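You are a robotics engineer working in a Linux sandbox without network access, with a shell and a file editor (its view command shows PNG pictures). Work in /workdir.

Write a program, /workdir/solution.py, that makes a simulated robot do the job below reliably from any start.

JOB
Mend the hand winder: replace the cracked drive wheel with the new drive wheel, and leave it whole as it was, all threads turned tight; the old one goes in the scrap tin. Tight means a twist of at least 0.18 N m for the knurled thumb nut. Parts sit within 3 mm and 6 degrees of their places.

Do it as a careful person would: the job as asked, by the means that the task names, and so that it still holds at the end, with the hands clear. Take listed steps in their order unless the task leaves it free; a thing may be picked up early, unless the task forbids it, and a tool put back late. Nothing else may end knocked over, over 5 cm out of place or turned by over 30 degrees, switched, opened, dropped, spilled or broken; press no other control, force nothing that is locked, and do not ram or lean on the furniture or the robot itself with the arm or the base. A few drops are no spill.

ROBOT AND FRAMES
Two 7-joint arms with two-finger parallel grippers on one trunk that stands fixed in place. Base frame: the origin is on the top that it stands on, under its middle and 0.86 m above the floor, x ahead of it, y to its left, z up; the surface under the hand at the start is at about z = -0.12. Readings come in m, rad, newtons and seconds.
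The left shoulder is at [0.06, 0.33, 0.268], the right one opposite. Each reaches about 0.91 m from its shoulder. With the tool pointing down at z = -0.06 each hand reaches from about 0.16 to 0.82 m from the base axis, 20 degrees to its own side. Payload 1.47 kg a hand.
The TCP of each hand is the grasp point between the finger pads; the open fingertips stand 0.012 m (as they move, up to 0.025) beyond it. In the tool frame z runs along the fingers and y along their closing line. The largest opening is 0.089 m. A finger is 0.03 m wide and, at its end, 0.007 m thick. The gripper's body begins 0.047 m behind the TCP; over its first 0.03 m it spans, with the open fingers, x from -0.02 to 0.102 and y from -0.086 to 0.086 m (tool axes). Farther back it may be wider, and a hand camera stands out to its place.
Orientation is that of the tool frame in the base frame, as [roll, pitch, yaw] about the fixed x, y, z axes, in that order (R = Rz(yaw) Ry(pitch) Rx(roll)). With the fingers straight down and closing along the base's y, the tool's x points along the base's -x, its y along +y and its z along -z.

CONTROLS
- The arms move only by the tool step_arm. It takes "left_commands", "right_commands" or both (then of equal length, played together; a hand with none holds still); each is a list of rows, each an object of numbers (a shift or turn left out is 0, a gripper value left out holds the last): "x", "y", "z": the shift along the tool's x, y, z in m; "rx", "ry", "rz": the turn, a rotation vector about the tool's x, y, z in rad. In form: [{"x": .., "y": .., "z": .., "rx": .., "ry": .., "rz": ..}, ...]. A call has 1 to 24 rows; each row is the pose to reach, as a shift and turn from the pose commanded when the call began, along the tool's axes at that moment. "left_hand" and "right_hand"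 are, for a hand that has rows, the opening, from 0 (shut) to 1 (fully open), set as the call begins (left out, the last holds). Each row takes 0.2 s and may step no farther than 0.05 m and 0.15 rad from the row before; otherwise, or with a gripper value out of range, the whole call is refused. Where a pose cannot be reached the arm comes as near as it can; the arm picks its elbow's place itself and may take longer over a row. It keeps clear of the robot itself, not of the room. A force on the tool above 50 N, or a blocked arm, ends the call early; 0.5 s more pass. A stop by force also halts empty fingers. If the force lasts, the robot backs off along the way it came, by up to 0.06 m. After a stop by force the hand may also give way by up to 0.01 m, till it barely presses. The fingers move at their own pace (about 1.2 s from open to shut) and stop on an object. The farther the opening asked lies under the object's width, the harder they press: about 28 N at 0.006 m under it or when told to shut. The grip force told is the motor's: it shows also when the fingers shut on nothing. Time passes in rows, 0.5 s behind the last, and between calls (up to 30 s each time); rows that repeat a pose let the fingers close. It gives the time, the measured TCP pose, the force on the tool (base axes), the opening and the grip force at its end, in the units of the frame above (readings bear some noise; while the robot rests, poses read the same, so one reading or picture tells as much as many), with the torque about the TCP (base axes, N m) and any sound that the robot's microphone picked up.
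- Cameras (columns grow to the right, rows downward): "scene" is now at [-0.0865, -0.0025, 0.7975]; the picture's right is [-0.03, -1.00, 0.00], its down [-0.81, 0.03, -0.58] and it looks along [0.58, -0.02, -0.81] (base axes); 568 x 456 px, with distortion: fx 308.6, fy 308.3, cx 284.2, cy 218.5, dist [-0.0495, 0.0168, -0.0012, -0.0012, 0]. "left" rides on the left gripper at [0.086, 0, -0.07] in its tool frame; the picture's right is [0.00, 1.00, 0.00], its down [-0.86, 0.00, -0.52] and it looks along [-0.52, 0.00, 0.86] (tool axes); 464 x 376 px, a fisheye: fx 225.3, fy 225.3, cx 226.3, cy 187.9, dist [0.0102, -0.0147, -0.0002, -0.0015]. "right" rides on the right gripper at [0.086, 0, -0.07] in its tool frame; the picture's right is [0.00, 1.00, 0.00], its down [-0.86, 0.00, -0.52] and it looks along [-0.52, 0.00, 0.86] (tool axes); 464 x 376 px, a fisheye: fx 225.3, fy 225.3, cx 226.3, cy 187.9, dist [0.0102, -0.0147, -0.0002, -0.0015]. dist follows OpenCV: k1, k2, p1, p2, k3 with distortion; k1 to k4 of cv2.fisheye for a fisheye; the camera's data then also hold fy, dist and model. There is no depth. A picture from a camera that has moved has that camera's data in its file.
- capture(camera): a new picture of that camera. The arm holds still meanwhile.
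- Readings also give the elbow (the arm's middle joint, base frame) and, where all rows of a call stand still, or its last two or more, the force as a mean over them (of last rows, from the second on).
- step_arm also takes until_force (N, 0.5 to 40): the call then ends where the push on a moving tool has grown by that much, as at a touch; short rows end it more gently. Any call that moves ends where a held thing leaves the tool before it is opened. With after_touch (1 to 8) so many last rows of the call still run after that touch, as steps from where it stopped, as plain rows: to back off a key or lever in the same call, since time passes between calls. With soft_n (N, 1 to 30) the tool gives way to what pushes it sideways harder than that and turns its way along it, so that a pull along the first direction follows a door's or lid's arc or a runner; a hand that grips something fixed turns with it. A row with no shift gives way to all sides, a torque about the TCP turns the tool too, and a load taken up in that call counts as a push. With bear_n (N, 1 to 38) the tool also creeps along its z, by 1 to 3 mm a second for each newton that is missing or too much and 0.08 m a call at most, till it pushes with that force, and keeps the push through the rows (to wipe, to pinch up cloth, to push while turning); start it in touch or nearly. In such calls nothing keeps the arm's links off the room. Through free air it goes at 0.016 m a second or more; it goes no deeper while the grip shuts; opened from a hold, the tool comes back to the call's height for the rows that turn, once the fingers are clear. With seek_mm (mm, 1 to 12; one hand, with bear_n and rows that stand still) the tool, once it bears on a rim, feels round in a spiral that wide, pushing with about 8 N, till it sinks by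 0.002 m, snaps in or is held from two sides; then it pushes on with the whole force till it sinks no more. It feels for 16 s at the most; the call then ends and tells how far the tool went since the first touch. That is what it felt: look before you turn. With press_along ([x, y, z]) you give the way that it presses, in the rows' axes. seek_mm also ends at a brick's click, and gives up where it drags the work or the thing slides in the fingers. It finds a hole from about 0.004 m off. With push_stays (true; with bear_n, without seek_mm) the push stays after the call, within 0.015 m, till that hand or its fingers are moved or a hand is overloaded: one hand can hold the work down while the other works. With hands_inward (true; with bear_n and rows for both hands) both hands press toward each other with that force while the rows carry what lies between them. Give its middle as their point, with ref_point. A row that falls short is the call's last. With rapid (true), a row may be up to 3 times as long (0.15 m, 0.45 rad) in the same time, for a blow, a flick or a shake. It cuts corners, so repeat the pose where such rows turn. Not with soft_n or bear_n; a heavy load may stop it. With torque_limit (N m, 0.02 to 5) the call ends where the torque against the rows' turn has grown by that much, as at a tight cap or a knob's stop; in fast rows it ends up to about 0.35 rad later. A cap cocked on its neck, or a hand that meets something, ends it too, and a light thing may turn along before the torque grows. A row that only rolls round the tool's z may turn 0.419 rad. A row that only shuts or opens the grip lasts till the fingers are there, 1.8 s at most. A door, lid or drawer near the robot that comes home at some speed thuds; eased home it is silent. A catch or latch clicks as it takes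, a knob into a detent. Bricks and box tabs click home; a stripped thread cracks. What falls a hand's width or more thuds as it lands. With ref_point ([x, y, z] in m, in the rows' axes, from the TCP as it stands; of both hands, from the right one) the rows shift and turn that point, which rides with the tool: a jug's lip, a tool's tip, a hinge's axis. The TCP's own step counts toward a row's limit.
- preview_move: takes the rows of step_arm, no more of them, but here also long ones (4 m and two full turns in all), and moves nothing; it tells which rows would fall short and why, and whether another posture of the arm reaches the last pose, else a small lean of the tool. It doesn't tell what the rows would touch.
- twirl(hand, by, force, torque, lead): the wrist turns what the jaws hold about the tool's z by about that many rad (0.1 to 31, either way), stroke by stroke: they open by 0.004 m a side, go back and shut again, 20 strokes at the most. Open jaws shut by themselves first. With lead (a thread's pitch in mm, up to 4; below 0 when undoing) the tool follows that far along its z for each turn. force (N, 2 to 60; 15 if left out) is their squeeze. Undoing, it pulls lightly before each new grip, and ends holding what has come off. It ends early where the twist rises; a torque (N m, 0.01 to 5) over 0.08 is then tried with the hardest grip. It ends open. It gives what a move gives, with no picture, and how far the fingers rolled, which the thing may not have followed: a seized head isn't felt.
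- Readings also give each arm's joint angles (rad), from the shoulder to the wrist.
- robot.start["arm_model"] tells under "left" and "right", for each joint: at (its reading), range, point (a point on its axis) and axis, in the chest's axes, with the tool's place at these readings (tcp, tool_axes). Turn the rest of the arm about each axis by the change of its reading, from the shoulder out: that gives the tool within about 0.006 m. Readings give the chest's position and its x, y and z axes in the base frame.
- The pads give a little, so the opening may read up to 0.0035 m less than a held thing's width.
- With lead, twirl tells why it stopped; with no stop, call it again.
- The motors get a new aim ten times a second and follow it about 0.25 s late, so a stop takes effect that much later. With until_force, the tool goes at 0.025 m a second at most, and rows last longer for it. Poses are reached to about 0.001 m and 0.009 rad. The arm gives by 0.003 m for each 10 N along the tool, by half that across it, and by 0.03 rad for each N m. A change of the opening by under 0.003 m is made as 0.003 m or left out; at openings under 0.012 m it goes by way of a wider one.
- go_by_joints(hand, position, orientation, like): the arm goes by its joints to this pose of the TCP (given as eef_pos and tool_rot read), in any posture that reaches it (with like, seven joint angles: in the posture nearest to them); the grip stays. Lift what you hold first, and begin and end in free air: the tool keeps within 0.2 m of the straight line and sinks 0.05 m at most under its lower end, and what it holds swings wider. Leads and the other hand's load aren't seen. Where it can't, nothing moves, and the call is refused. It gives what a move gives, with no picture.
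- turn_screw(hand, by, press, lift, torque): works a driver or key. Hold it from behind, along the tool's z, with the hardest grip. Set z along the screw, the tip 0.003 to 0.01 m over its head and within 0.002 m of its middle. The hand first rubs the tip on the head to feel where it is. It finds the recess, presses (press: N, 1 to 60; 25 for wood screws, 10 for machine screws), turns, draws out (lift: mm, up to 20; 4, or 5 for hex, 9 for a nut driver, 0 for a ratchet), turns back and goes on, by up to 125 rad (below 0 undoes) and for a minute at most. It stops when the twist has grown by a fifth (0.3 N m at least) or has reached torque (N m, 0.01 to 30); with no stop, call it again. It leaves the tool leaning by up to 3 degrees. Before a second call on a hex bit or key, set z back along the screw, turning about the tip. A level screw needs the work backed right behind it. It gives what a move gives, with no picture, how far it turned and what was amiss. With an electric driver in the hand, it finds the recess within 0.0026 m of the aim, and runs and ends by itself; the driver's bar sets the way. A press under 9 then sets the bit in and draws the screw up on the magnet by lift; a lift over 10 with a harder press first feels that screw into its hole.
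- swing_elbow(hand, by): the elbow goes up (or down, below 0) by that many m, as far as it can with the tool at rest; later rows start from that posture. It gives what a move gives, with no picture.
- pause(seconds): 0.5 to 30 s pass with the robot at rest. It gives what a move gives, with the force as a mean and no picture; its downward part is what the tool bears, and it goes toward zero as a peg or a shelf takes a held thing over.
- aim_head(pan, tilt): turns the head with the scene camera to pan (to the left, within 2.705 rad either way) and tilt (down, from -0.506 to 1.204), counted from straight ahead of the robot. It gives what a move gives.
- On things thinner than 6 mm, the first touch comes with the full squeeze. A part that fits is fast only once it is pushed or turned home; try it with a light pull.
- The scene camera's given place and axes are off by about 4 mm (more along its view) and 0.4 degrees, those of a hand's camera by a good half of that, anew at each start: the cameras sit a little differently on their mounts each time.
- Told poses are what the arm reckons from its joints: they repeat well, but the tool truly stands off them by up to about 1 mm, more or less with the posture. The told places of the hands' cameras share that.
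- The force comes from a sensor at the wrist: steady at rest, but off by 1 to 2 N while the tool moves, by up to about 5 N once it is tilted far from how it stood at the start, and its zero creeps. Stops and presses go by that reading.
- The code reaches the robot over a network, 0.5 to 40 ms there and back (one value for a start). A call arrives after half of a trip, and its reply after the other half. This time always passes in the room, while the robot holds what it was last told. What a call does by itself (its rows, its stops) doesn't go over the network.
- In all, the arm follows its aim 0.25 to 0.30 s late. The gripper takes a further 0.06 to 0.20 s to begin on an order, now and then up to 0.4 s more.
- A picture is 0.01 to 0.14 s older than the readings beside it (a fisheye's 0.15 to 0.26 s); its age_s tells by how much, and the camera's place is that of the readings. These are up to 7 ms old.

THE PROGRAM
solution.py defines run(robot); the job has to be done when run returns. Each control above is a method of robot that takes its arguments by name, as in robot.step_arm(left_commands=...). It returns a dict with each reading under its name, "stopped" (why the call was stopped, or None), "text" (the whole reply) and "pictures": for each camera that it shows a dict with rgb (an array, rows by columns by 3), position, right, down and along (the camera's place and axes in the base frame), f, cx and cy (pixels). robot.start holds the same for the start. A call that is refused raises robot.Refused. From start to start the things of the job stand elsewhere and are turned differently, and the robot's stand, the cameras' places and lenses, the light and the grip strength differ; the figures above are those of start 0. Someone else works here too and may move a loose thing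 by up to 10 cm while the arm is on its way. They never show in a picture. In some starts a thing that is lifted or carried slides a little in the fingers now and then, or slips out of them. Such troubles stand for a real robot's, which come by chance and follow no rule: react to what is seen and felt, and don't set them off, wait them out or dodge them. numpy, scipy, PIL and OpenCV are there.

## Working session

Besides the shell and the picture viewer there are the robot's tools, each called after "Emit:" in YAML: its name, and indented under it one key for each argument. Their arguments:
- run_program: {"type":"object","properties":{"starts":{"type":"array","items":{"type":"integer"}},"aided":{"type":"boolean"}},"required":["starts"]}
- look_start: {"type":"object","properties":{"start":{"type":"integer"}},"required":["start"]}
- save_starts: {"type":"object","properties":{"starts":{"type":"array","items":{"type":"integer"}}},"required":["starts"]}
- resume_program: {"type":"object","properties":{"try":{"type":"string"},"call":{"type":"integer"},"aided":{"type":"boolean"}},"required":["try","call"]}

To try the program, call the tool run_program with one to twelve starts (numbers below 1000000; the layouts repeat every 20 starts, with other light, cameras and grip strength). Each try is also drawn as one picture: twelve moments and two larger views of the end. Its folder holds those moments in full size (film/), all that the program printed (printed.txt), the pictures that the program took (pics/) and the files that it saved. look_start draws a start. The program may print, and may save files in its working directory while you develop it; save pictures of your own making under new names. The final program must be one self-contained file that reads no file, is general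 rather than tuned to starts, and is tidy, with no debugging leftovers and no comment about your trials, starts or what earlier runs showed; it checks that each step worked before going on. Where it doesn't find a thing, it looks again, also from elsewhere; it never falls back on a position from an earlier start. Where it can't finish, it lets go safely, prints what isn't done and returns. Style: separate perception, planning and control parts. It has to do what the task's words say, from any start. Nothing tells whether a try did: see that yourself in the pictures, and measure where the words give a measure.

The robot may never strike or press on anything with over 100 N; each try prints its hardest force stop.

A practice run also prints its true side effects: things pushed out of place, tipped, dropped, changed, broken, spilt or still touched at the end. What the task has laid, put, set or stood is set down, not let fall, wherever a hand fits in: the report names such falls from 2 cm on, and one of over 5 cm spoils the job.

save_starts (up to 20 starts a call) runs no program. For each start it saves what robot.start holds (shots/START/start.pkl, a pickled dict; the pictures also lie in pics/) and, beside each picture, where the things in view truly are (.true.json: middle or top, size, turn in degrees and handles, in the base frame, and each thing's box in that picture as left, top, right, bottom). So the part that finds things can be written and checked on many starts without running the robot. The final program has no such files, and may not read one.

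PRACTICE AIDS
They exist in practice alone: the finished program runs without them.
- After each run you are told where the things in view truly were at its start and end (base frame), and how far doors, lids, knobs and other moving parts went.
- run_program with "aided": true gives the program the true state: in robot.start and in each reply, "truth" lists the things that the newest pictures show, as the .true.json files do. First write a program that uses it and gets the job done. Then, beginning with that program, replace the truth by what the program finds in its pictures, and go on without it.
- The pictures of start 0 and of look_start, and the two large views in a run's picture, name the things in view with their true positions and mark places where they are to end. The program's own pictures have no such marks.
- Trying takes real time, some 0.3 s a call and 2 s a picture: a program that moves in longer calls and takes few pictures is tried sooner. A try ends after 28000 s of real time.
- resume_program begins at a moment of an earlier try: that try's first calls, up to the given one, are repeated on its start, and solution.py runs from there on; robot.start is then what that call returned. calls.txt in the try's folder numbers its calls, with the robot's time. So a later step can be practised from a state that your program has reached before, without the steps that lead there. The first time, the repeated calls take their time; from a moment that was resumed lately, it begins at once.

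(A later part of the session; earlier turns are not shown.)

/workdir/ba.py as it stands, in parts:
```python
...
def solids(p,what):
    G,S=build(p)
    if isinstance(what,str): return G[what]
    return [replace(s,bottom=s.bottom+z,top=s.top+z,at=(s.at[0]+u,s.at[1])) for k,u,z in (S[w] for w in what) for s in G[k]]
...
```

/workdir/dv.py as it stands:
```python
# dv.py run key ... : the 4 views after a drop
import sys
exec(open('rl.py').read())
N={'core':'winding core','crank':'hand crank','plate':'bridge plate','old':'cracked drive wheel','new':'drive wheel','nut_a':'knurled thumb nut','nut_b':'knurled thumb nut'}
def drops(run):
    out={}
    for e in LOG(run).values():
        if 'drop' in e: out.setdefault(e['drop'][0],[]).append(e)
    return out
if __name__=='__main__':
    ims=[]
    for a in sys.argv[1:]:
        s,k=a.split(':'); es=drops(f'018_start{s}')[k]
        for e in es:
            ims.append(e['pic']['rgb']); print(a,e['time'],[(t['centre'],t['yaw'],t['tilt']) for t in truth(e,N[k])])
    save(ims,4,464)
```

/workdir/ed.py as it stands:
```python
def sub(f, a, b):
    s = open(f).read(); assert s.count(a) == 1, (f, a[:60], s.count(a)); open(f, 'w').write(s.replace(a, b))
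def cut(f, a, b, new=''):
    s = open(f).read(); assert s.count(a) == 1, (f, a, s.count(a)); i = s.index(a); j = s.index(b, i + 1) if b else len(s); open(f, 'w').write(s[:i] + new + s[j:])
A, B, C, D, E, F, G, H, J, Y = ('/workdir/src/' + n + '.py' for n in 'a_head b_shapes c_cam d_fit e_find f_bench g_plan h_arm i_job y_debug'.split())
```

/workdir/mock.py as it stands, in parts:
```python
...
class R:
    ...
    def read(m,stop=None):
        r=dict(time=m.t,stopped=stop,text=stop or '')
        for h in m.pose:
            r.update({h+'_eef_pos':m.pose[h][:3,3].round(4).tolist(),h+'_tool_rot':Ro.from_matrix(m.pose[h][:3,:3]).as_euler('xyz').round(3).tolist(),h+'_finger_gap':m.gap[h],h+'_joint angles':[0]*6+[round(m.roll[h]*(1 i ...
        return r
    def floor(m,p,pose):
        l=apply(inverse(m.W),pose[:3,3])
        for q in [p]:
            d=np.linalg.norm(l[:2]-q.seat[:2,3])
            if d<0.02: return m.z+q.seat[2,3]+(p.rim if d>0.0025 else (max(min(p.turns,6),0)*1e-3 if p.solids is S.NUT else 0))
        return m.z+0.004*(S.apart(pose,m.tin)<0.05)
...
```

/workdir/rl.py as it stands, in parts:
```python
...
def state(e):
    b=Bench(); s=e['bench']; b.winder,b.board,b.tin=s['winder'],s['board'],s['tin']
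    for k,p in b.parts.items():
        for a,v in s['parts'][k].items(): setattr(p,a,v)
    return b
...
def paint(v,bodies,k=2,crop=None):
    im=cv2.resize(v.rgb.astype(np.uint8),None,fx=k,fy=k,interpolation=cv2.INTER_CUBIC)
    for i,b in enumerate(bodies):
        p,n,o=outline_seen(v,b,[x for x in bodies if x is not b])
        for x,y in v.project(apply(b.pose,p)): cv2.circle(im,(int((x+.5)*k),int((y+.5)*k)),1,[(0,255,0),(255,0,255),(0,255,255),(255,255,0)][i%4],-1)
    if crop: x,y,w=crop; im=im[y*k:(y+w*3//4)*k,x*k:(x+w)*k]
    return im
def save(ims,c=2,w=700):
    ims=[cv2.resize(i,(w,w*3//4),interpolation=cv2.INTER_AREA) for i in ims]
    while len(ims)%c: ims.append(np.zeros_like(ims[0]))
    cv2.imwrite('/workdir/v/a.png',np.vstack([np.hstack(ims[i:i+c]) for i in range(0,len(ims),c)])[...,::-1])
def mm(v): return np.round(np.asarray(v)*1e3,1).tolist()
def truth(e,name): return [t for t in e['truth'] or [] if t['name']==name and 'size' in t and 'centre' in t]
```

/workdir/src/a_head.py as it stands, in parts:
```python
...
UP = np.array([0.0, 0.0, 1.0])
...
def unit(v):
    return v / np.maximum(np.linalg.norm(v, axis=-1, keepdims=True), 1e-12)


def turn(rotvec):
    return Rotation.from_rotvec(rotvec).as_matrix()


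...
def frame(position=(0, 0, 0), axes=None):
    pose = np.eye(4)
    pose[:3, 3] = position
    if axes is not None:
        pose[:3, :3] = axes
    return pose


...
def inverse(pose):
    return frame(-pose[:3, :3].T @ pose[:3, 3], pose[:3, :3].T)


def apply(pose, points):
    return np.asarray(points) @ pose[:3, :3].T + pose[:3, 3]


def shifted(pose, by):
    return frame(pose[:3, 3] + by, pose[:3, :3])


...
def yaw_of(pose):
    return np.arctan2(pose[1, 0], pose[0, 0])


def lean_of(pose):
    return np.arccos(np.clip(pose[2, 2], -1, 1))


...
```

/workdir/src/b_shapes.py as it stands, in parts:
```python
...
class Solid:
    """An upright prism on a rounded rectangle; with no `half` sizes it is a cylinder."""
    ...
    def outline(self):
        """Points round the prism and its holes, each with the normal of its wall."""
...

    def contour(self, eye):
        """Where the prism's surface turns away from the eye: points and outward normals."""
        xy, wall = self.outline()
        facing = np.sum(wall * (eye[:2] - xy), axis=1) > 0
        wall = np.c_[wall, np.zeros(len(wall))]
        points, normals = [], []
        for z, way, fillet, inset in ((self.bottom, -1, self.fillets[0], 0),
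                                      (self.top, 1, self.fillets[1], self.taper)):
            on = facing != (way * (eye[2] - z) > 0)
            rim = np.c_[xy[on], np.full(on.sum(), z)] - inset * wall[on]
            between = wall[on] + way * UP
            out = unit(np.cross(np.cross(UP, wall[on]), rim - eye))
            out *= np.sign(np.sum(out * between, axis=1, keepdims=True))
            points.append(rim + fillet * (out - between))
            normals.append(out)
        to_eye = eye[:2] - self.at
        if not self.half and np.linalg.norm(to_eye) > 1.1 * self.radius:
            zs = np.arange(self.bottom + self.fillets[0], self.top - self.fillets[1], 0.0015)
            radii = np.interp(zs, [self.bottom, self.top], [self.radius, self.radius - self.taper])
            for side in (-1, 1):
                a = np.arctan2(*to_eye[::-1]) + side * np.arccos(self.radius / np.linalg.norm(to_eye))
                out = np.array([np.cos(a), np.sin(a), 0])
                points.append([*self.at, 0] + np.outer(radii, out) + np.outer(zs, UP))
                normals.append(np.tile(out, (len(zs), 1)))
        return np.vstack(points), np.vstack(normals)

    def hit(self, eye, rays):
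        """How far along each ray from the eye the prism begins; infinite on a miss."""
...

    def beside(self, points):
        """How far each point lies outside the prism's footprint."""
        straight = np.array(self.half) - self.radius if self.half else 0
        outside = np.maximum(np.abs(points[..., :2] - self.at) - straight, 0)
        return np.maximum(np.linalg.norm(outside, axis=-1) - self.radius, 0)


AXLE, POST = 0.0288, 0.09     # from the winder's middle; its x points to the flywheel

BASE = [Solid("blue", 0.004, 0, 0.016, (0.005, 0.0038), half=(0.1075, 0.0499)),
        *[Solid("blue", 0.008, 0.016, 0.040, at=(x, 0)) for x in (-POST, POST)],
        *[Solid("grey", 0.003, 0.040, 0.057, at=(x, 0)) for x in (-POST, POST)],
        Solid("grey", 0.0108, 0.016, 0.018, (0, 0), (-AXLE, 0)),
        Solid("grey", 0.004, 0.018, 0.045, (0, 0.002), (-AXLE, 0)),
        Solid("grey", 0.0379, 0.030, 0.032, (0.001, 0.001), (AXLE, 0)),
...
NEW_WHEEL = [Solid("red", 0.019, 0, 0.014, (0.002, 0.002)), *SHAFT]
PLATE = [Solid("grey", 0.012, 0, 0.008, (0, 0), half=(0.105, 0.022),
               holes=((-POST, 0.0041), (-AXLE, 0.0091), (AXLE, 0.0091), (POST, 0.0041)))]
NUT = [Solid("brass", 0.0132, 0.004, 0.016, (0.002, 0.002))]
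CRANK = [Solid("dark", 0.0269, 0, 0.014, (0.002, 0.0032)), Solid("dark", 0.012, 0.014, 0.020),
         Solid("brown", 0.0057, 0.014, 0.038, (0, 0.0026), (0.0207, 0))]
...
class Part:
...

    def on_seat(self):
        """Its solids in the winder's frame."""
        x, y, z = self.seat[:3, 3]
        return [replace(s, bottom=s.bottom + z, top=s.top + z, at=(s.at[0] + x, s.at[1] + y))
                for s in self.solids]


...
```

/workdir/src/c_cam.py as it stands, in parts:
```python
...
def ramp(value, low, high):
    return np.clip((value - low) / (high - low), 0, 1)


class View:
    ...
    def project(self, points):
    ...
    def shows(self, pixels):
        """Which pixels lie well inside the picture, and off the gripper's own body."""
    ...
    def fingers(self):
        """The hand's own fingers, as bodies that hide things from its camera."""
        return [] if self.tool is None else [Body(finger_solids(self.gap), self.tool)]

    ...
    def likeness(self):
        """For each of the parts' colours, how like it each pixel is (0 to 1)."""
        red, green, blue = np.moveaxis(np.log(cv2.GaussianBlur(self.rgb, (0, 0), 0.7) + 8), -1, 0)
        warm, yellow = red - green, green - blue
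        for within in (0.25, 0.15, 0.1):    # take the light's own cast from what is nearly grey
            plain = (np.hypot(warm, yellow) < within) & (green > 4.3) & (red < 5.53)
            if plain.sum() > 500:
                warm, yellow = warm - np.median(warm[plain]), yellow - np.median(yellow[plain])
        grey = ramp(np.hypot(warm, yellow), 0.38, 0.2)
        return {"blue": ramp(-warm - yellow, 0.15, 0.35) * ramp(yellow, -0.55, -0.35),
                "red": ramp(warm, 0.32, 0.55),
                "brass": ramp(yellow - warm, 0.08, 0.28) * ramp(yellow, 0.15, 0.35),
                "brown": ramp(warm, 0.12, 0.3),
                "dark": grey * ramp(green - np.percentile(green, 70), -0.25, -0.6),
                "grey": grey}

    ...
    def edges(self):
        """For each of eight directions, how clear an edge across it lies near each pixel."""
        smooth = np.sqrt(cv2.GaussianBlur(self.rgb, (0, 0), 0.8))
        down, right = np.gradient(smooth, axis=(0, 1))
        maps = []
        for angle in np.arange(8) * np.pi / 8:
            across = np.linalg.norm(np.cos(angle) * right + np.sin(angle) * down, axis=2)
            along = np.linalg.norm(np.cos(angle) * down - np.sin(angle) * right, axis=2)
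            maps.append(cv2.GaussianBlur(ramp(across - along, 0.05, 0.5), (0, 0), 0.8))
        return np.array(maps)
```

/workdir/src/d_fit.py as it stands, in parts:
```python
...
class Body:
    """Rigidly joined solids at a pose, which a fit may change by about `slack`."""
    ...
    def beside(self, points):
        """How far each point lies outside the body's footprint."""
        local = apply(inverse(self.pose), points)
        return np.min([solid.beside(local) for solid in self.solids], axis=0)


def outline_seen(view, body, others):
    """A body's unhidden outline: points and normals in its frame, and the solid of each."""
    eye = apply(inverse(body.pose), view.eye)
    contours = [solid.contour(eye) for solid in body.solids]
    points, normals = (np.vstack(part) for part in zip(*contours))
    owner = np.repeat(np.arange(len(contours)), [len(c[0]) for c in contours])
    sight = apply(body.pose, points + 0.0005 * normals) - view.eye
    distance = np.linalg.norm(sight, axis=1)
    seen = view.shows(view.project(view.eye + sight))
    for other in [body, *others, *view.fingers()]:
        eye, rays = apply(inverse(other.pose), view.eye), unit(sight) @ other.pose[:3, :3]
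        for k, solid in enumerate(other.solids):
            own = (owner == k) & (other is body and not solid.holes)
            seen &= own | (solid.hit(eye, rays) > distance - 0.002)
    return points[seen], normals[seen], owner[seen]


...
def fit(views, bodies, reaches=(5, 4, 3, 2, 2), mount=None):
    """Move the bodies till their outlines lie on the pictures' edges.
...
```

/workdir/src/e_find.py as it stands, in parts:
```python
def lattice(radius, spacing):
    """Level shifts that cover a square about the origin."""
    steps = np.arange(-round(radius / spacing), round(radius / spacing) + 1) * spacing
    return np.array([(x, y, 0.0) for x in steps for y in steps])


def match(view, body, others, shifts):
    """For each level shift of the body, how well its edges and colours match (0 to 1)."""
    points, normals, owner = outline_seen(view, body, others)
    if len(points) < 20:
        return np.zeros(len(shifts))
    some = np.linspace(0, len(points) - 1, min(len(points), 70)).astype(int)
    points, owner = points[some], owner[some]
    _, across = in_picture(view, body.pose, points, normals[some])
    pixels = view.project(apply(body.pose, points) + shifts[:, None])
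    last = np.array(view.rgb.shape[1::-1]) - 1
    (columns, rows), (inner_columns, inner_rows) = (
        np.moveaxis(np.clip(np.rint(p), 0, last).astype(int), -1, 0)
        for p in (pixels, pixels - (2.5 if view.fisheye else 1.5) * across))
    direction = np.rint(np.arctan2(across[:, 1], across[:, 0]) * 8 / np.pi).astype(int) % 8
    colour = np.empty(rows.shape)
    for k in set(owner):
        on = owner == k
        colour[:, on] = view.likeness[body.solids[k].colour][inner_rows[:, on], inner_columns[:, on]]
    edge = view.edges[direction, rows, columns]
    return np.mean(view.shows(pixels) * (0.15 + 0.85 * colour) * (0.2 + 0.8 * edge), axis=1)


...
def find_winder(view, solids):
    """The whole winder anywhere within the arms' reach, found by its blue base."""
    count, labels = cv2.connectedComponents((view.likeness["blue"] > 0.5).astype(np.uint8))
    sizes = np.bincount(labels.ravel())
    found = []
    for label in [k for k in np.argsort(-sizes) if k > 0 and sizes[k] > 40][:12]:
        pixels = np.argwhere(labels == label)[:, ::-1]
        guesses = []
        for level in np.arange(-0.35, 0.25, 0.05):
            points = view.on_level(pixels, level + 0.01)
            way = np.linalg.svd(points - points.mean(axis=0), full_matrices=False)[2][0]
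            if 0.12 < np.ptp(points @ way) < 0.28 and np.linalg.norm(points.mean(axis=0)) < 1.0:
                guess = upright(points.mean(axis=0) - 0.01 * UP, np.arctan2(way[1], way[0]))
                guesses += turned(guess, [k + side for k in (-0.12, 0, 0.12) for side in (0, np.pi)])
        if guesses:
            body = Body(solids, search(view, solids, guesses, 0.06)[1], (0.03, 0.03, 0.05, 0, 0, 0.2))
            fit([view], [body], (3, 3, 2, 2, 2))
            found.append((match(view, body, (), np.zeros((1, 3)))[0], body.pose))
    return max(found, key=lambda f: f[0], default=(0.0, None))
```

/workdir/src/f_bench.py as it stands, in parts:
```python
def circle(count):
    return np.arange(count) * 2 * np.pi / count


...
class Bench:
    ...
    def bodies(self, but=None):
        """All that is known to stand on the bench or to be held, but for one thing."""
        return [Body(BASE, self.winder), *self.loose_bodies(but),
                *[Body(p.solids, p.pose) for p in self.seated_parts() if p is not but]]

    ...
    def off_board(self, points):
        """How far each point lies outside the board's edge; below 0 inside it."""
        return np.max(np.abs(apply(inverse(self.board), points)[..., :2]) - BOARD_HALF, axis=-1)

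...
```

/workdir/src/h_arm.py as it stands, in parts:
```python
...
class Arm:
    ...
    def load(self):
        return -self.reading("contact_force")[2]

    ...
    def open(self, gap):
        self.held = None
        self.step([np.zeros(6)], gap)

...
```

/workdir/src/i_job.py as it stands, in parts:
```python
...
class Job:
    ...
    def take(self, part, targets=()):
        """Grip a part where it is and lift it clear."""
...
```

View /workdir/v/a.png

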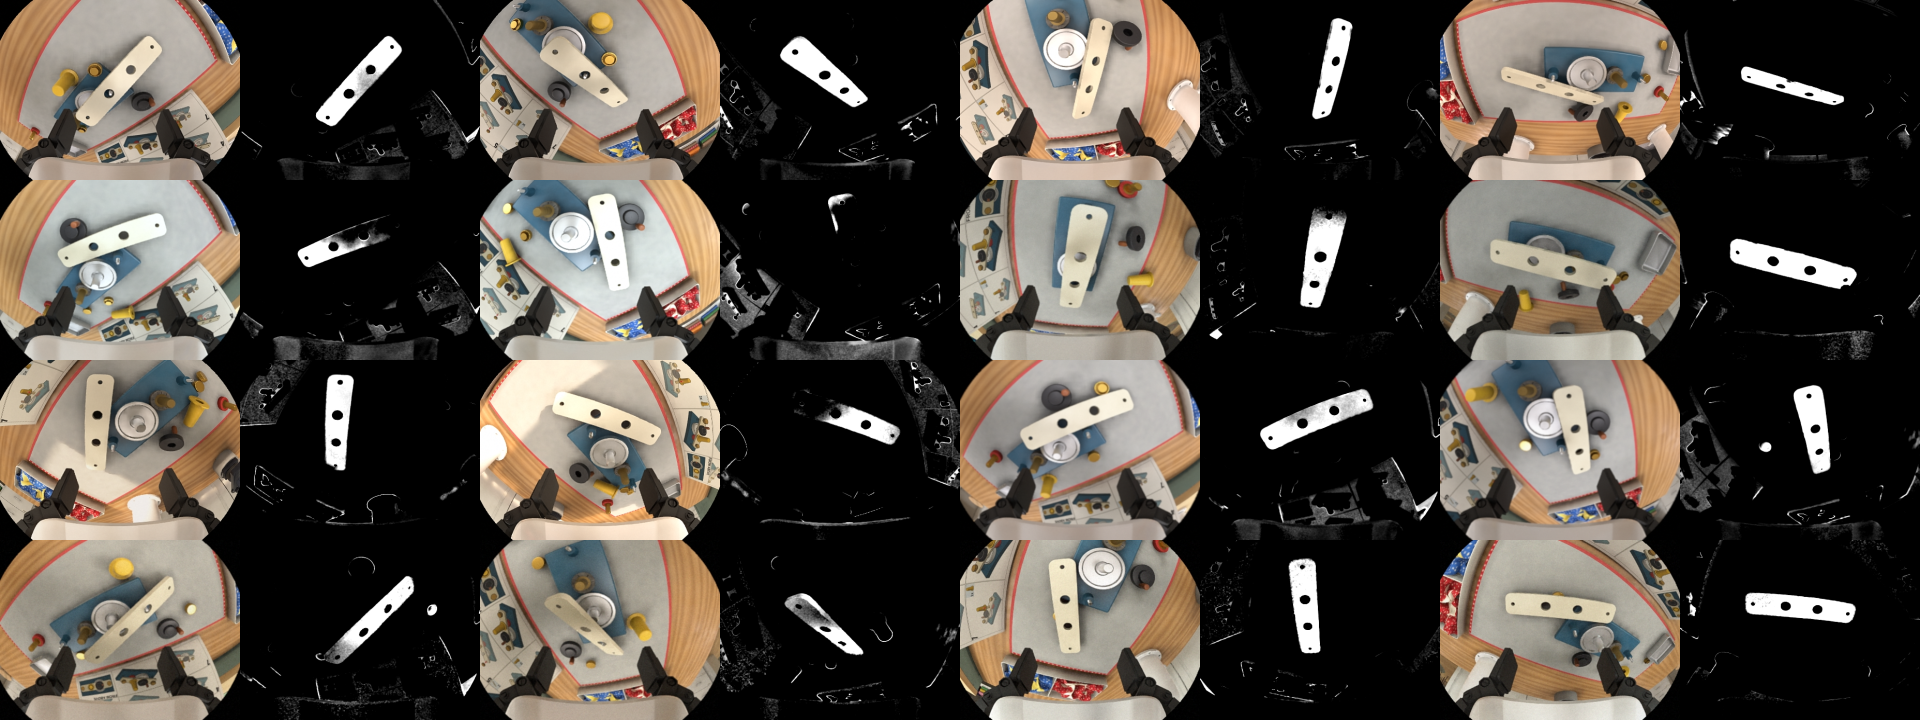

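```bash
cd /workdir; rm -rf src_bak2; cp -r src src_bak2; python - <<'EOF'
from ed import *
sub(B,'PLATE = [Solid("grey", 0.012,','PLATE = [Solid("cream", 0.012,')
sub(B,'NUT = [Solid("brass", 0.0132, 0.004, 0.016, (0.002, 0.002))]','NUT = [Solid("brass", 0.0132, 0.004, 0.016, (0.002, 0.002)), Solid("brass", 0.008, 0, 0.004, (0, 0))]')
sub(C,'''                "grey": grey}''','''                "cream": grey * (0.5 + 0.5 * np.maximum(ramp(yellow, 0.025, 0.06), ramp(green, 5.42, 5.52))),
                "grey": grey}''')
sub(C,'''        return np.array(maps)
''','''        return np.array(maps)

    @cached_property
    def rough_edges(self):
        """The same for a coarse search, with each edge spread over a few pixels."""
        return ndimage.gaussian_filter(ndimage.maximum_filter(self.edges, (1, 3, 3)), (0, 1.5, 1.5))
''')
sub(E,'''def match(view, body, others, shifts):
    """For each level shift of the body, how well its edges and colours match (0 to 1)."""''','''def match(view, body, others, shifts=np.zeros((1, 3)), rough=False):
    """For each shift of the body, how well its edges and colours match (0 to 1)."""''')
sub(E,'''    edge = view.edges[direction, rows, columns]''','''    edge = (view.rough_edges if rough else view.edges)[direction, rows, columns]''')
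sub(E,"match(view, body, (), np.zeros((1, 3)))[0]","match(view, body, ())[0]")
s=open(E).read()
s+='''

CELL = 0.004           # of the grid on which a fallen part is sought
FALLEN = (0.004, 0.004, 0.004, 0.15, 0.15, 0.15)


def colour_hulls(views, colours, known, places):
    """For each colour, how well the views agree that something unknown of it fills each place."""
    hulls = dict.fromkeys(colours, 0.0)
    for view in views:
        shape = view.rgb[::2, ::2].shape[:2]
        rays = view.rays(2 * np.indices(shape).reshape(2, -1).T[:, ::-1])
        pixels = view.project(places)
        at = tuple(np.clip(np.rint(pixels[..., 1 - k] / 2), 0, shape[k] - 1).astype(int) for k in (0, 1))
        depths = dict.fromkeys(view.likeness, np.full(len(rays), np.inf))
        for body in known + view.fingers():
            eye, turned_rays = apply(inverse(body.pose), view.eye), rays @ body.pose[:3, :3]
            for solid in body.solids:
                depths[solid.colour] = np.minimum(depths[solid.colour], solid.hit(eye, turned_rays))
        nearest = np.min(list(depths.values()), axis=0).reshape(shape)
        in_sight = view.shows(pixels) & (nearest[at] > np.linalg.norm(places - view.eye, axis=-1))
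        for colour in colours:
            taken = ndimage.binary_dilation(np.isfinite(depths[colour]).reshape(shape))
            vote = np.where(in_sight & ~taken[at], view.likeness[colour][::2, ::2][at], 0.5)
            hulls[colour] = hulls[colour] + vote / len(views)
    return hulls


def lies(part):
    """Turns that cover the ways in which a part may lie."""
    tilts, spins = np.linspace(0, np.pi, 13), circle(12 if part.solids is CRANK else 1)
    if part.solids is PLATE:
        tilts, spins = tilts[:7], circle(72)[:36]
    return [turn(tilt * np.array([np.cos(way), np.sin(way), 0])) @ turn(spin * UP)
            for tilt in tilts for way in circle(max(round(24 * np.sin(tilt)), 1)) for spin in spins]


def fallen_guesses(views, part, known, around):
    """Poses about a place on the board in which a part fills its colours' hulls, best first."""
    corner = around - [0.3, 0.3, 0.02]
    shape = np.array([150, 150, 32])
    places = corner + CELL * np.moveaxis(np.indices(shape), 0, -1)
    hulls = colour_hulls(views, {s.colour for s in part.solids}, known, places)
    main = max(part.solids, key=lambda s: s.radius * (s.top - s.bottom))
    middle = UP * (main.bottom + main.top) / 2
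    seeds = np.argsort(-ndimage.uniform_filter(hulls[main.colour], 3), axis=None)[:3000]
    inner = [(s.colour, s.inner_points() - middle) for s in part.solids]
    guesses = []
    for axes in lies(part):
        fills = []
        for colour, points in inner:
            steps = np.rint(points @ axes.T / CELL).astype(int) @ [shape[1] * shape[2], shape[2], 1]
            fills.append(hulls[colour].take(seeds + steps[:, None], mode="wrap").mean(axis=0))
        fill = np.mean(fills, axis=0)
        place = places.reshape(-1, 3)[seeds[fill > fill.max() - 0.005]]
        place = min(place, key=lambda p: np.abs(p - place.mean(axis=0)).sum())
        guesses.append((fill.max(), frame(place - axes @ middle, axes)))
    return [pose for _, pose in sorted(guesses, key=lambda guess: -guess[0])]


def fit_fallen(views, part, known, pose):
    body = Body(part.solids, pose, FALLEN)
    fit(views, [body, *known], (8, 6, 4, 3, 2, 2))
    return np.mean([match(view, body, known) for view in views]), body.pose


def hunt(views, part, known, around):
    """A part that may lie in any way about a place, from views all round: (score, pose)."""
    shifts = np.vstack([lattice(0.006, 0.003) + z * UP for z in (-0.01, -0.005, 0, 0.005, 0.01)])
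    rough = []
    for pose in fallen_guesses(views, part, known, around)[:80]:
        scores = sum(match(view, Body(part.solids, pose), known, shifts, True) for view in views)
        rough.append((scores.max(), shifted(pose, shifts[scores.argmax()])))
    rough.sort(key=lambda guess: -guess[0])
    return sorted((fit_fallen(views, part, known, pose) for _, pose in rough[:6]), key=lambda found: -found[0])
'''
open(E,'w').write(s)
sub(B,'''    def contour(self, eye):''','''    def inner_points(self):
        """A few points that lie just inside the prism, all round."""
        xy, wall = self.outline()
        some = np.linspace(0, len(xy) - 1, 20 if self.half else 7).astype(int)
        return np.array([(*point, z) for point in (xy - (0.002 + self.taper) * wall)[some]
                         for z in np.linspace(self.bottom, self.top, 9)[[1, 7]]])

    def contour(self, eye):''')
EOF
cat > t19.py <<'EOF'
import sys,re
__name__='x'
exec(open('dv.py').read())
H={'core':0.031,'crank':0.019,'plate':0.004,'old':0.026,'new':0.026,'nut_a':0.008,'nut_b':0.008}
keys=sys.argv[2].split(',') if len(sys.argv)>2 else list(H)
ims=[]
for s in map(int,sys.argv[1].split(',')):
    D=drops(f'018_start{s}'); found={}
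    try: found=pickle.load(open(f'/tmp/found{s}.pkl','rb'))
    except Exception: pass
    for k,es in D.items():
        if k not in keys: continue
        b=state(es[0]); part=b.parts[k]; views=[view(e) for e in es]
        for q in D:
            if q==k: break
            if q in found: b.parts[q].pose=found[q]
        at=es[0]['drop'][1]; t0=time.time()
        r=hunt(views,part,b.bodies(part),np.array([*es[0]['p'][:2],b.level]))
        sc,pose=r[0]; found[k]=pose
        ts=[t for e in es for t in truth(e,N[k])]
        c=apply(pose,[0,0,H[k]]); t=min(ts,key=lambda t:np.linalg.norm(c-t['centre']))
        alt=[x for x in r if np.linalg.norm(apply(x[1],[0,0,H[k]])-c)>0.004 or x[1][:3,2]@pose[:3,2]<0.97]
        print(s,k,f'{sc:.2f} alt {alt[0][0] if alt else 0:.2f} err',mm(c-t['centre']),f"tilt {np.degrees(lean_of(pose)):.0f}/{t['tilt']} cpu {time.time()-t0:.0f}",flush=True)
        pickle.dump(found,open(f'/tmp/found{s}.pkl','wb'))
EOF
rm -f /tmp/found*; export OMP_NUM_THREADS=1 OPENBLAS_NUM_THREADS=1; python t19.py 1,2,4,5 > /tmp/o1 2>&1 & python t19.py 6,8,12,18 > /tmp/o2 2>&1; wait; cat /tmp/o1 /tmp/o2
```

```text
1 core 0.88 alt 0.62 err [0.9, 0.6, -0.1] tilt 0/0 cpu 7
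1 crank 0.82 alt 0.00 err [0.5, 0.5, 0.6] tilt 3/0 cpu 7
1 nut_a 0.88 alt 0.86 err [0.6, 0.7, -0.0] tilt 173/180 cpu 8
1 nut_b 0.88 alt 0.85 err [0.5, 1.0, -3.3] tilt 55/180 cpu 10
1 plate 0.88 alt 0.00 err [1.4, 0.3, -0.1] tilt 20/20 cpu 10
1 old 0.41 alt 0.36 err [-152.7, -3.2, 22.3] tilt 55/107 cpu 9
1 new 0.86 alt 0.83 err [0.3, -0.2, -0.5] tilt 0/0 cpu 9
2 core 0.92 alt 0.69 err [-0.7, 0.4, -0.2] tilt 97/98 cpu 3
2 crank 0.97 alt 0.72 err [-1.3, 0.2, 0.6] tilt 149/149 cpu 4
2 nut_a 0.94 alt 0.93 err [-0.8, -0.8, 2.4] tilt 39/0 cpu 3
2 nut_b 0.83 alt 0.82 err [-0.2, 0.2, 0.4] tilt 27/0 cpu 3
2 plate 0.92 alt 0.00 err [-1.0, 0.2, -0.1] tilt 33/32 cpu 4
2 old 0.41 alt 0.39 err [124.6, 100.7, 19.8] tilt 46/107 cpu 3
2 new 0.89 alt 0.26 err [-1.2, 0.6, 0.2] tilt 106/107 cpu 3
4 core 0.88 alt 0.76 err [-1.2, -0.2, 0.2] tilt 97/98 cpu 3
4 crank 0.87 alt 0.87 err [-0.8, 0.8, -25.2] tilt 171/0 cpu 4
4 nut_a 0.95 alt 0.92 err [-1.0, -0.1, -5.8] tilt 5/180 cpu 4
4 nut_b 0.93 alt 0.93 err [-0.5, 0.1, 2.3] tilt 49/0 cpu 4
4 plate 0.94 alt 0.55 err [-1.1, -0.6, 0.3] tilt 1/0 cpu 6
4 old 0.75 alt 0.50 err [-1.5, -0.8, -0.1] tilt 80/80 cpu 5
4 new 0.86 alt 0.84 err [0.2, -0.0, -0.2] tilt 0/0 cpu 4
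5 core 0.65 alt 0.58 err [0.5, 0.1, -0.9] tilt 92/93 cpu 3
5 crank 0.94 alt 0.00 err [0.3, -0.2, 0.1] tilt 149/149 cpu 4
5 nut_a 0.92 alt 0.92 err [0.5, -1.3, 0.1] tilt 20/0 cpu 3
5 nut_b 0.87 alt 0.85 err [-0.2, -1.0, -3.9] tilt 36/180 cpu 4
5 plate 0.83 alt 0.00 err [0.7, -0.5, -0.2] tilt 5/5 cpu 5
5 new 0.82 alt 0.81 err [0.2, -0.8, -0.6] tilt 0/0 cpu 3
6 core 0.94 alt 0.73 err [-0.3, 0.2, -0.2] tilt 114/114 cpu 10
6 crank 0.92 alt 0.00 err [-0.3, 0.6, 0.5] tilt 150/149 cpu 9
6 nut_a 0.94 alt 0.94 err [0.6, 0.8, 3.1] tilt 39/0 cpu 9
6 nut_b 0.89 alt 0.83 err [-1.1, -0.1, 0.5] tilt 44/41 cpu 8
6 plate 0.37 alt 0.36 err [-35.3, 44.1, -21.7] tilt 35/0 cpu 11
6 old 0.41 alt 0.41 err [149.4, -32.8, 35.1] tilt 46/107 cpu 9
6 new 0.88 alt 0.88 err [-1.0, 0.6, 0.0] tilt 0/0 cpu 7
8 core 0.83 alt 0.62 err [-1.0, 0.0, -0.3] tilt 0/0 cpu 3
8 crank 0.85 alt 0.78 err [-9.8, 0.6, -23.5] tilt 158/21 cpu 4
8 nut_a 0.78 alt 0.78 err [-1.3, 0.9, -1.0] tilt 11/0 cpu 3
8 nut_b 0.94 alt 0.92 err [-1.8, 0.4, -0.3] tilt 14/0 cpu 3
8 plate 0.90 alt 0.76 err [-0.8, 0.2, -0.4] tilt 16/15 cpu 4
8 old 0.79 alt 0.74 err [-2.4, 0.8, -38.4] tilt 176/0 cpu 3
8 new 0.87 alt 0.85 err [0.0, 0.5, -0.7] tilt 0/0 cpu 3
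12 core 0.86 alt 0.56 err [0.2, 1.2, -0.0] tilt 43/43 cpu 3
12 crank 0.77 alt 0.00 err [0.0, 0.7, -0.2] tilt 29/27 cpu 3
12 nut_a 0.92 alt 0.90 err [0.0, 1.1, 0.8] tilt 2/0 cpu 3
12 nut_b 0.94 alt 0.93 err [0.1, 1.0, 0.5] tilt 12/0 cpu 3
12 plate 0.54 alt 0.43 err [13.3, -51.1, -20.5] tilt 36/35 cpu 4
12 new 0.85 alt 0.85 err [0.4, -0.4, 0.1] tilt 0/0 cpu 3
18 core 0.94 alt 0.69 err [0.4, 0.1, -0.9] tilt 98/98 cpu 4
18 crank 0.82 alt 0.00 err [0.8, 0.1, -0.2] tilt 0/0 cpu 4
18 nut_a 0.85 alt 0.83 err [2.2, 0.5, -1.1] tilt 34/0 cpu 3
18 nut_b 0.86 alt 0.84 err [0.8, 0.1, -1.7] tilt 174/180 cpu 3
18 plate 0.92 alt 0.00 err [0.5, -0.1, -0.4] tilt 1/0 cpu 4
18 old 0.69 alt 0.54 err [0.8, 0.4, -0.9] tilt 0/0 cpu 3
18 new 0.87 alt 0.85 err [1.0, -0.2, -0.9] tilt 0/0 cpu 4
```

```bash
cd /workdir; python - <<'EOF'
from ed import *
sub(B,'''    def contour(self, eye):
        """Where the prism's surface turns away from the eye: points and outward normals."""''','''    def contour(self, eye, creases=False):
        """Where the prism's surface turns away from the eye: points and outward normals.

        With `creases` also the edges between an end and a wall that both face the eye.
        """''')
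sub(B,'''            on = facing != (way * (eye[2] - z) > 0)
''','''            end_facing = way * (eye[2] - z) > 0
            on = (facing != end_facing) | (creases and end_facing)
''')
sub(B,'''            out *= np.sign(np.sum(out * between, axis=1, keepdims=True))
            points.append(rim + fillet * (out - between))
''','''            out *= np.sign(np.sum(out * between, axis=1, keepdims=True))
            crease = (facing & end_facing)[on, None]
            points.append(rim + fillet * (np.where(crease, unit(between), out) - between))
''')
sub(D,'def outline_seen(view, body, others):','def outline_seen(view, body, others, creases=False):')
sub(D,'solid.contour(eye) for','solid.contour(eye, creases) for')
sub(E,'shifts=np.zeros((1, 3)), rough=False):','shifts=np.zeros((1, 3)), rough=False, creases=False):')
sub(E,'    points, normals, owner = outline_seen(view, body, others)\n    if len(points) < 20','    points, normals, owner = outline_seen(view, body, others, creases)\n    if len(points) < 20')
sub(E,'s.radius * (s.top - s.bottom))','s.radius * (s.top - s.bottom) ** 2)')
sub(B,'''    def beside(self, points):
        """How far each point lies outside the prism's footprint."""
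        straight = np.array(self.half) - self.radius if self.half else 0
        outside = np.maximum(np.abs(points[..., :2] - self.at) - straight, 0)
        return np.maximum(np.linalg.norm(outside, axis=-1) - self.radius, 0)
''','''    def beside(self, points):
        """How far each point lies outside the prism's footprint; below 0 inside it."""
        straight = np.array(self.half) - self.radius if self.half else 0
        outside = np.maximum(np.abs(points[..., :2] - self.at) - straight, 0)
        side = np.linalg.norm(outside, axis=-1) - self.radius
        for x, radius in self.holes:
            side = np.maximum(side, radius - np.linalg.norm(points[..., :2] - [x, 0], axis=-1))
        return side

    def distance(self, points):
        """How far each point lies outside the prism; below 0 inside it."""
        side, end = self.beside(points), np.maximum(points[..., 2] - self.top, self.bottom - points[..., 2])
        return np.hypot(np.maximum(side, 0), np.maximum(end, 0)) + np.minimum(np.maximum(side, end), 0)
''')
sub(B,'''    def on_seat(self):''','''    @cached_property
    def skin(self):
        """Points all over the walls of its solids."""
        return np.array([(x, y, z) for s in self.solids for x, y in s.outline()[0][::2]
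                         for z in np.linspace(s.bottom, s.top, int((s.top - s.bottom) / 0.004) + 2)])

    def on_seat(self):''')
sub(D,'''        return np.min([solid.beside(local) for solid in self.solids], axis=0)
''','''        return np.min([solid.beside(local) for solid in self.solids], axis=0)

    def distance(self, points):
        local = apply(inverse(self.pose), points)
        return np.min([solid.distance(local) for solid in self.solids], axis=0)
''')
cut(E,'def fit_fallen',None,'''def resting(part, pose, known, floor):
    """From 0.7 to 1: how well a pose agrees with the part's touching, but not entering, something."""
    points = apply(pose, part.skin)
    gap = min(np.min(points[:, 2] - floor(points)), *(body.distance(points).min() for body in known))
    return 1 - 0.3 * ramp(abs(gap), 0.001, 0.005)


def fit_fallen(views, part, known, pose, floor):
    body = Body(part.solids, pose, FALLEN)
    fit(views, [body, *known], (8, 6, 4, 3, 2, 2))
    return np.mean([match(view, body, known, creases=True) for view in views]) * resting(part, body.pose, known, floor), body.pose


def hunt(views, part, known, around, floor):
    """A part that may lie in any way about a place, from views all round: (score, pose)."""
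    shifts = np.vstack([lattice(0.006, 0.003) + z * UP for z in (-0.01, -0.005, 0, 0.005, 0.01)])
    rough = []
    for pose in fallen_guesses(views, part, known, around)[:200]:
        scores = sum(match(view, Body(part.solids, pose), known, shifts, True, True) for view in views)
        pose = shifted(pose, shifts[scores.argmax()])
        rough.append((scores.max() * resting(part, pose, known, floor) ** 0.5, pose))
    rough.sort(key=lambda guess: -guess[0])
    return sorted((fit_fallen(views, part, known, pose, floor) for _, pose in rough[:10]), key=lambda found: -found[0])
''')
sub('t19.py',"b.level]))","b.level]),lambda p:b.level-0.008*(b.off_board(p)>0))")
EOF
cat > r19.sh <<'EOF'
export OMP_NUM_THREADS=1 OPENBLAS_NUM_THREADS=1; python t19.py 1,2,4,5 $1 > /tmp/o1 2>&1 & python t19.py 6,8,12,18 $1 > /tmp/o2 2>&1; wait; cat /tmp/o1 /tmp/o2 | sort -k2,2 -s
EOF
rm /tmp/found*; bash r19.sh
```

```text
1 core 0.90 alt 0.48 err [0.9, 0.5, -0.1] tilt 0/0 cpu 7
2 core 0.78 alt 0.44 err [-0.7, 0.4, -0.1] tilt 97/98 cpu 6
4 core 0.74 alt 0.47 err [-1.3, -0.1, -0.0] tilt 97/98 cpu 8
5 core 0.73 alt 0.51 err [0.5, 0.1, -0.9] tilt 92/93 cpu 8
6 core 0.77 alt 0.53 err [-0.2, 0.1, -0.3] tilt 113/114 cpu 6
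8 core 0.84 alt 0.42 err [-1.0, 0.0, -0.3] tilt 0/0 cpu 6
12 core 0.83 alt 0.52 err [0.2, 1.2, -0.0] tilt 43/43 cpu 8
18 core 0.79 alt 0.44 err [0.4, 0.1, -0.8] tilt 98/98 cpu 8
1 crank 0.78 alt 0.00 err [0.6, 0.5, 0.5] tilt 2/0 cpu 7
2 crank 0.85 alt 0.54 err [-1.4, 0.1, 0.4] tilt 150/149 cpu 7
4 crank 0.80 alt 0.58 err [-0.7, -0.8, -0.2] tilt 0/0 cpu 10
5 crank 0.83 alt 0.00 err [0.3, -0.2, 0.1] tilt 149/149 cpu 11
6 crank 0.86 alt 0.00 err [-0.2, 0.7, 0.5] tilt 150/149 cpu 6
8 crank 0.74 alt 0.57 err [-0.9, 0.4, -0.3] tilt 21/21 cpu 7
12 crank 0.73 alt 0.59 err [0.4, 0.7, -0.1] tilt 27/27 cpu 10
18 crank 0.80 alt 0.00 err [1.2, 0.1, -0.3] tilt 2/0 cpu 9
1 new 0.86 alt 0.59 err [0.3, -0.2, -0.5] tilt 0/0 cpu 6
2 new 0.84 alt 0.24 err [-1.2, 0.7, 0.2] tilt 106/107 cpu 9
4 new 0.87 alt 0.60 err [0.2, -0.0, -0.3] tilt 0/0 cpu 8
5 new 0.84 alt 0.59 err [0.2, -0.8, -0.6] tilt 0/0 cpu 8
6 new 0.89 alt 0.62 err [-1.0, 0.6, 0.0] tilt 0/0 cpu 6
8 new 0.88 alt 0.61 err [0.0, 0.5, -0.7] tilt 0/0 cpu 8
12 new 0.87 alt 0.61 err [0.4, -0.4, 0.1] tilt 0/0 cpu 8
18 new 0.87 alt 0.60 err [1.0, -0.2, -0.9] tilt 0/0 cpu 9
1 nut_a 0.88 alt 0.84 err [0.7, 0.9, -0.4] tilt 177/180 cpu 5
2 nut_a 0.95 alt 0.81 err [-0.9, -0.3, 0.3] tilt 1/0 cpu 5
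4 nut_a 0.90 alt 0.65 err [-0.6, -0.5, -0.8] tilt 179/180 cpu 8
5 nut_a 0.91 alt 0.79 err [-0.2, -1.3, -0.1] tilt 1/0 cpu 9
6 nut_a 0.95 alt 0.91 err [0.2, 0.5, 0.5] tilt 1/0 cpu 6
8 nut_a 0.79 alt 0.70 err [-1.1, 0.8, -1.0] tilt 2/0 cpu 5
12 nut_a 0.89 alt 0.88 err [0.1, 1.3, 0.9] tilt 8/0 cpu 7
18 nut_a 0.79 alt 0.68 err [1.6, -0.2, -1.2] tilt 2/0 cpu 8
1 nut_b 0.80 alt 0.76 err [1.7, 1.1, -0.4] tilt 175/180 cpu 5
2 nut_b 0.79 alt 0.67 err [-0.9, -0.0, -0.5] tilt 1/0 cpu 5
4 nut_b 0.95 alt 0.84 err [-1.0, -0.4, -0.9] tilt 2/0 cpu 7
5 nut_b 0.76 alt 0.61 err [0.2, -0.2, -1.3] tilt 178/180 cpu 8
6 nut_b 0.85 alt 0.77 err [-1.2, -0.0, 0.2] tilt 41/41 cpu 5
8 nut_b 0.88 alt 0.74 err [-1.5, 0.3, -0.1] tilt 9/0 cpu 5
12 nut_b 0.93 alt 0.80 err [-0.2, 1.0, 0.1] tilt 2/0 cpu 8
18 nut_b 0.88 alt 0.69 err [-0.0, 0.2, 0.0] tilt 174/180 cpu 7
1 old 0.28 alt 0.27 err [-152.7, -3.2, 22.3] tilt 55/107 cpu 6
2 old 0.31 alt 0.29 err [141.4, 236.9, 48.1] tilt 154/107 cpu 6
4 old 0.67 alt 0.31 err [-1.5, -0.8, -0.1] tilt 80/80 cpu 9
6 old 0.72 alt 0.36 err [-0.1, 0.3, 0.9] tilt 106/107 cpu 6
8 old 0.72 alt 0.53 err [-1.3, 0.3, -0.5] tilt 0/0 cpu 6
18 old 0.71 alt 0.36 err [0.8, 0.4, -0.9] tilt 0/0 cpu 9
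1 plate 0.90 alt 0.00 err [1.4, 0.3, -0.1] tilt 20/20 cpu 8
2 plate 0.85 alt 0.62 err [-1.0, 0.2, -0.1] tilt 33/32 cpu 7
4 plate 0.95 alt 0.36 err [-1.1, -0.6, 0.2] tilt 0/0 cpu 10
5 plate 0.86 alt 0.43 err [0.7, -0.6, -0.2] tilt 5/5 cpu 11
6 plate 0.29 alt 0.26 err [-29.5, 51.9, 23.1] tilt 59/0 cpu 8
8 plate 0.64 alt 0.43 err [-0.8, 0.2, -0.4] tilt 16/15 cpu 7
12 plate 0.36 alt 0.31 err [13.3, -51.0, -20.4] tilt 36/35 cpu 12
18 plate 0.93 alt 0.00 err [0.5, -0.1, -0.4] tilt 0/0 cpu 11
```

```bash
cd /workdir; cat > t20.py <<'EOF'
import sys
__name__='x'
exec(open('dv.py').read())
ims=[]
for a in sys.argv[1:]:
    s,k=a.split(':'); es=drops(f'018_start{s}')[k]; b=state(es[0]); part=b.parts[k]; views=[view(e) for e in es]
    found=pickle.load(open(f'/tmp/found{s}.pkl','rb'))
    for q in drops(f'018_start{s}'):
        if q==k: break
        b.parts[q].pose=found[q]
    g=fallen_guesses(views,part,b.bodies(part),np.array([*es[0]['p'][:2],b.level]))
    t=[t for e in es for t in truth(e,N[k])][0]; print(a,t['centre'],t['yaw'],t['tilt'])
    print([(mm(p[:3,3]-t['centre']),round(np.degrees(yaw_of(p))),round(np.degrees(lean_of(p)))) for p in g[:200:25]])
    for v in views: ims.append(paint(v,[Body(part.solids,g[0])],1))
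    for v in views: ims.append(np.repeat((v.likeness['cream' if k=='plate' else 'brass']*255).astype(np.uint8)[...,None],3,2))
save(ims,8,240)
EOF
python t20.py 1:old 2:old 6:plate 12:plate
```

```text
1:old [0.537, 0.053, -0.098] -101.0 107
[([-141.3, -7.2, 33.8], 142, 135), ([-158.3, -9.1, 9.5], -4, 30), ([-143.3, -21.6, 22.3], 30, 90), ([-151.4, -14.7, 5.7], 12, 60), ([-160.2, -15.9, 6.8], -3, 45), ([-167.4, 10.7, 22.3], 45, 90), ([-144.4, 13.1, 9.7], -31, 75), ([-151.9, 10.7, 41.8], 0, 135)]
2:old [0.439, -0.149, 0.026] 94.0 107
[([118.8, 97.2, 23.2], -143, 120), ([112.7, 89.1, 23.2], -75, 105), ([133.3, 91.3, 1.8], 4, 30), ([127.1, 113.0, -4.9], 10, 45), ([110.9, 97.4, 10.0], -11, 75), ([126.9, 87.0, 1.8], 0, 30), ([130.6, 89.2, -6.2], -3, 30), ([230.4, 332.1, -33.4], 45, 90)]
6:plate [0.373, 0.19, 0.028] -54.0 0
[([34.9, -49.5, 4.4], -30, 90), ([-43.6, 69.0, -3.6], 120, 90), ([13.9, -14.7, -1.6], 128, 60), ([-36.3, 53.8, -11.6], 135, 90), ([29.0, -46.0, -15.6], -75, 90), ([-66.6, 77.0, -19.6], -60, 90), ([19.7, -10.2, 0.4], 135, 90), ([-20.8, 34.0, -3.1], 124, 30)]
12:plate [0.559, -0.166, -0.061] 104.0 35
[([-20.3, 66.0, 9.3], -45, 90), ([-25.5, 68.8, 9.3], 15, 90), ([17.9, -9.4, 12.3], 115, 75), ([-3.8, 7.1, 22.5], 103, 45), ([-25.0, 74.8, 1.3], -60, 90), ([20.4, -37.1, -29.5], 113, 45), ([-19.5, 65.3, 5.3], -30, 90), ([10.3, -38.4, -11.7], 97, 75)]
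```

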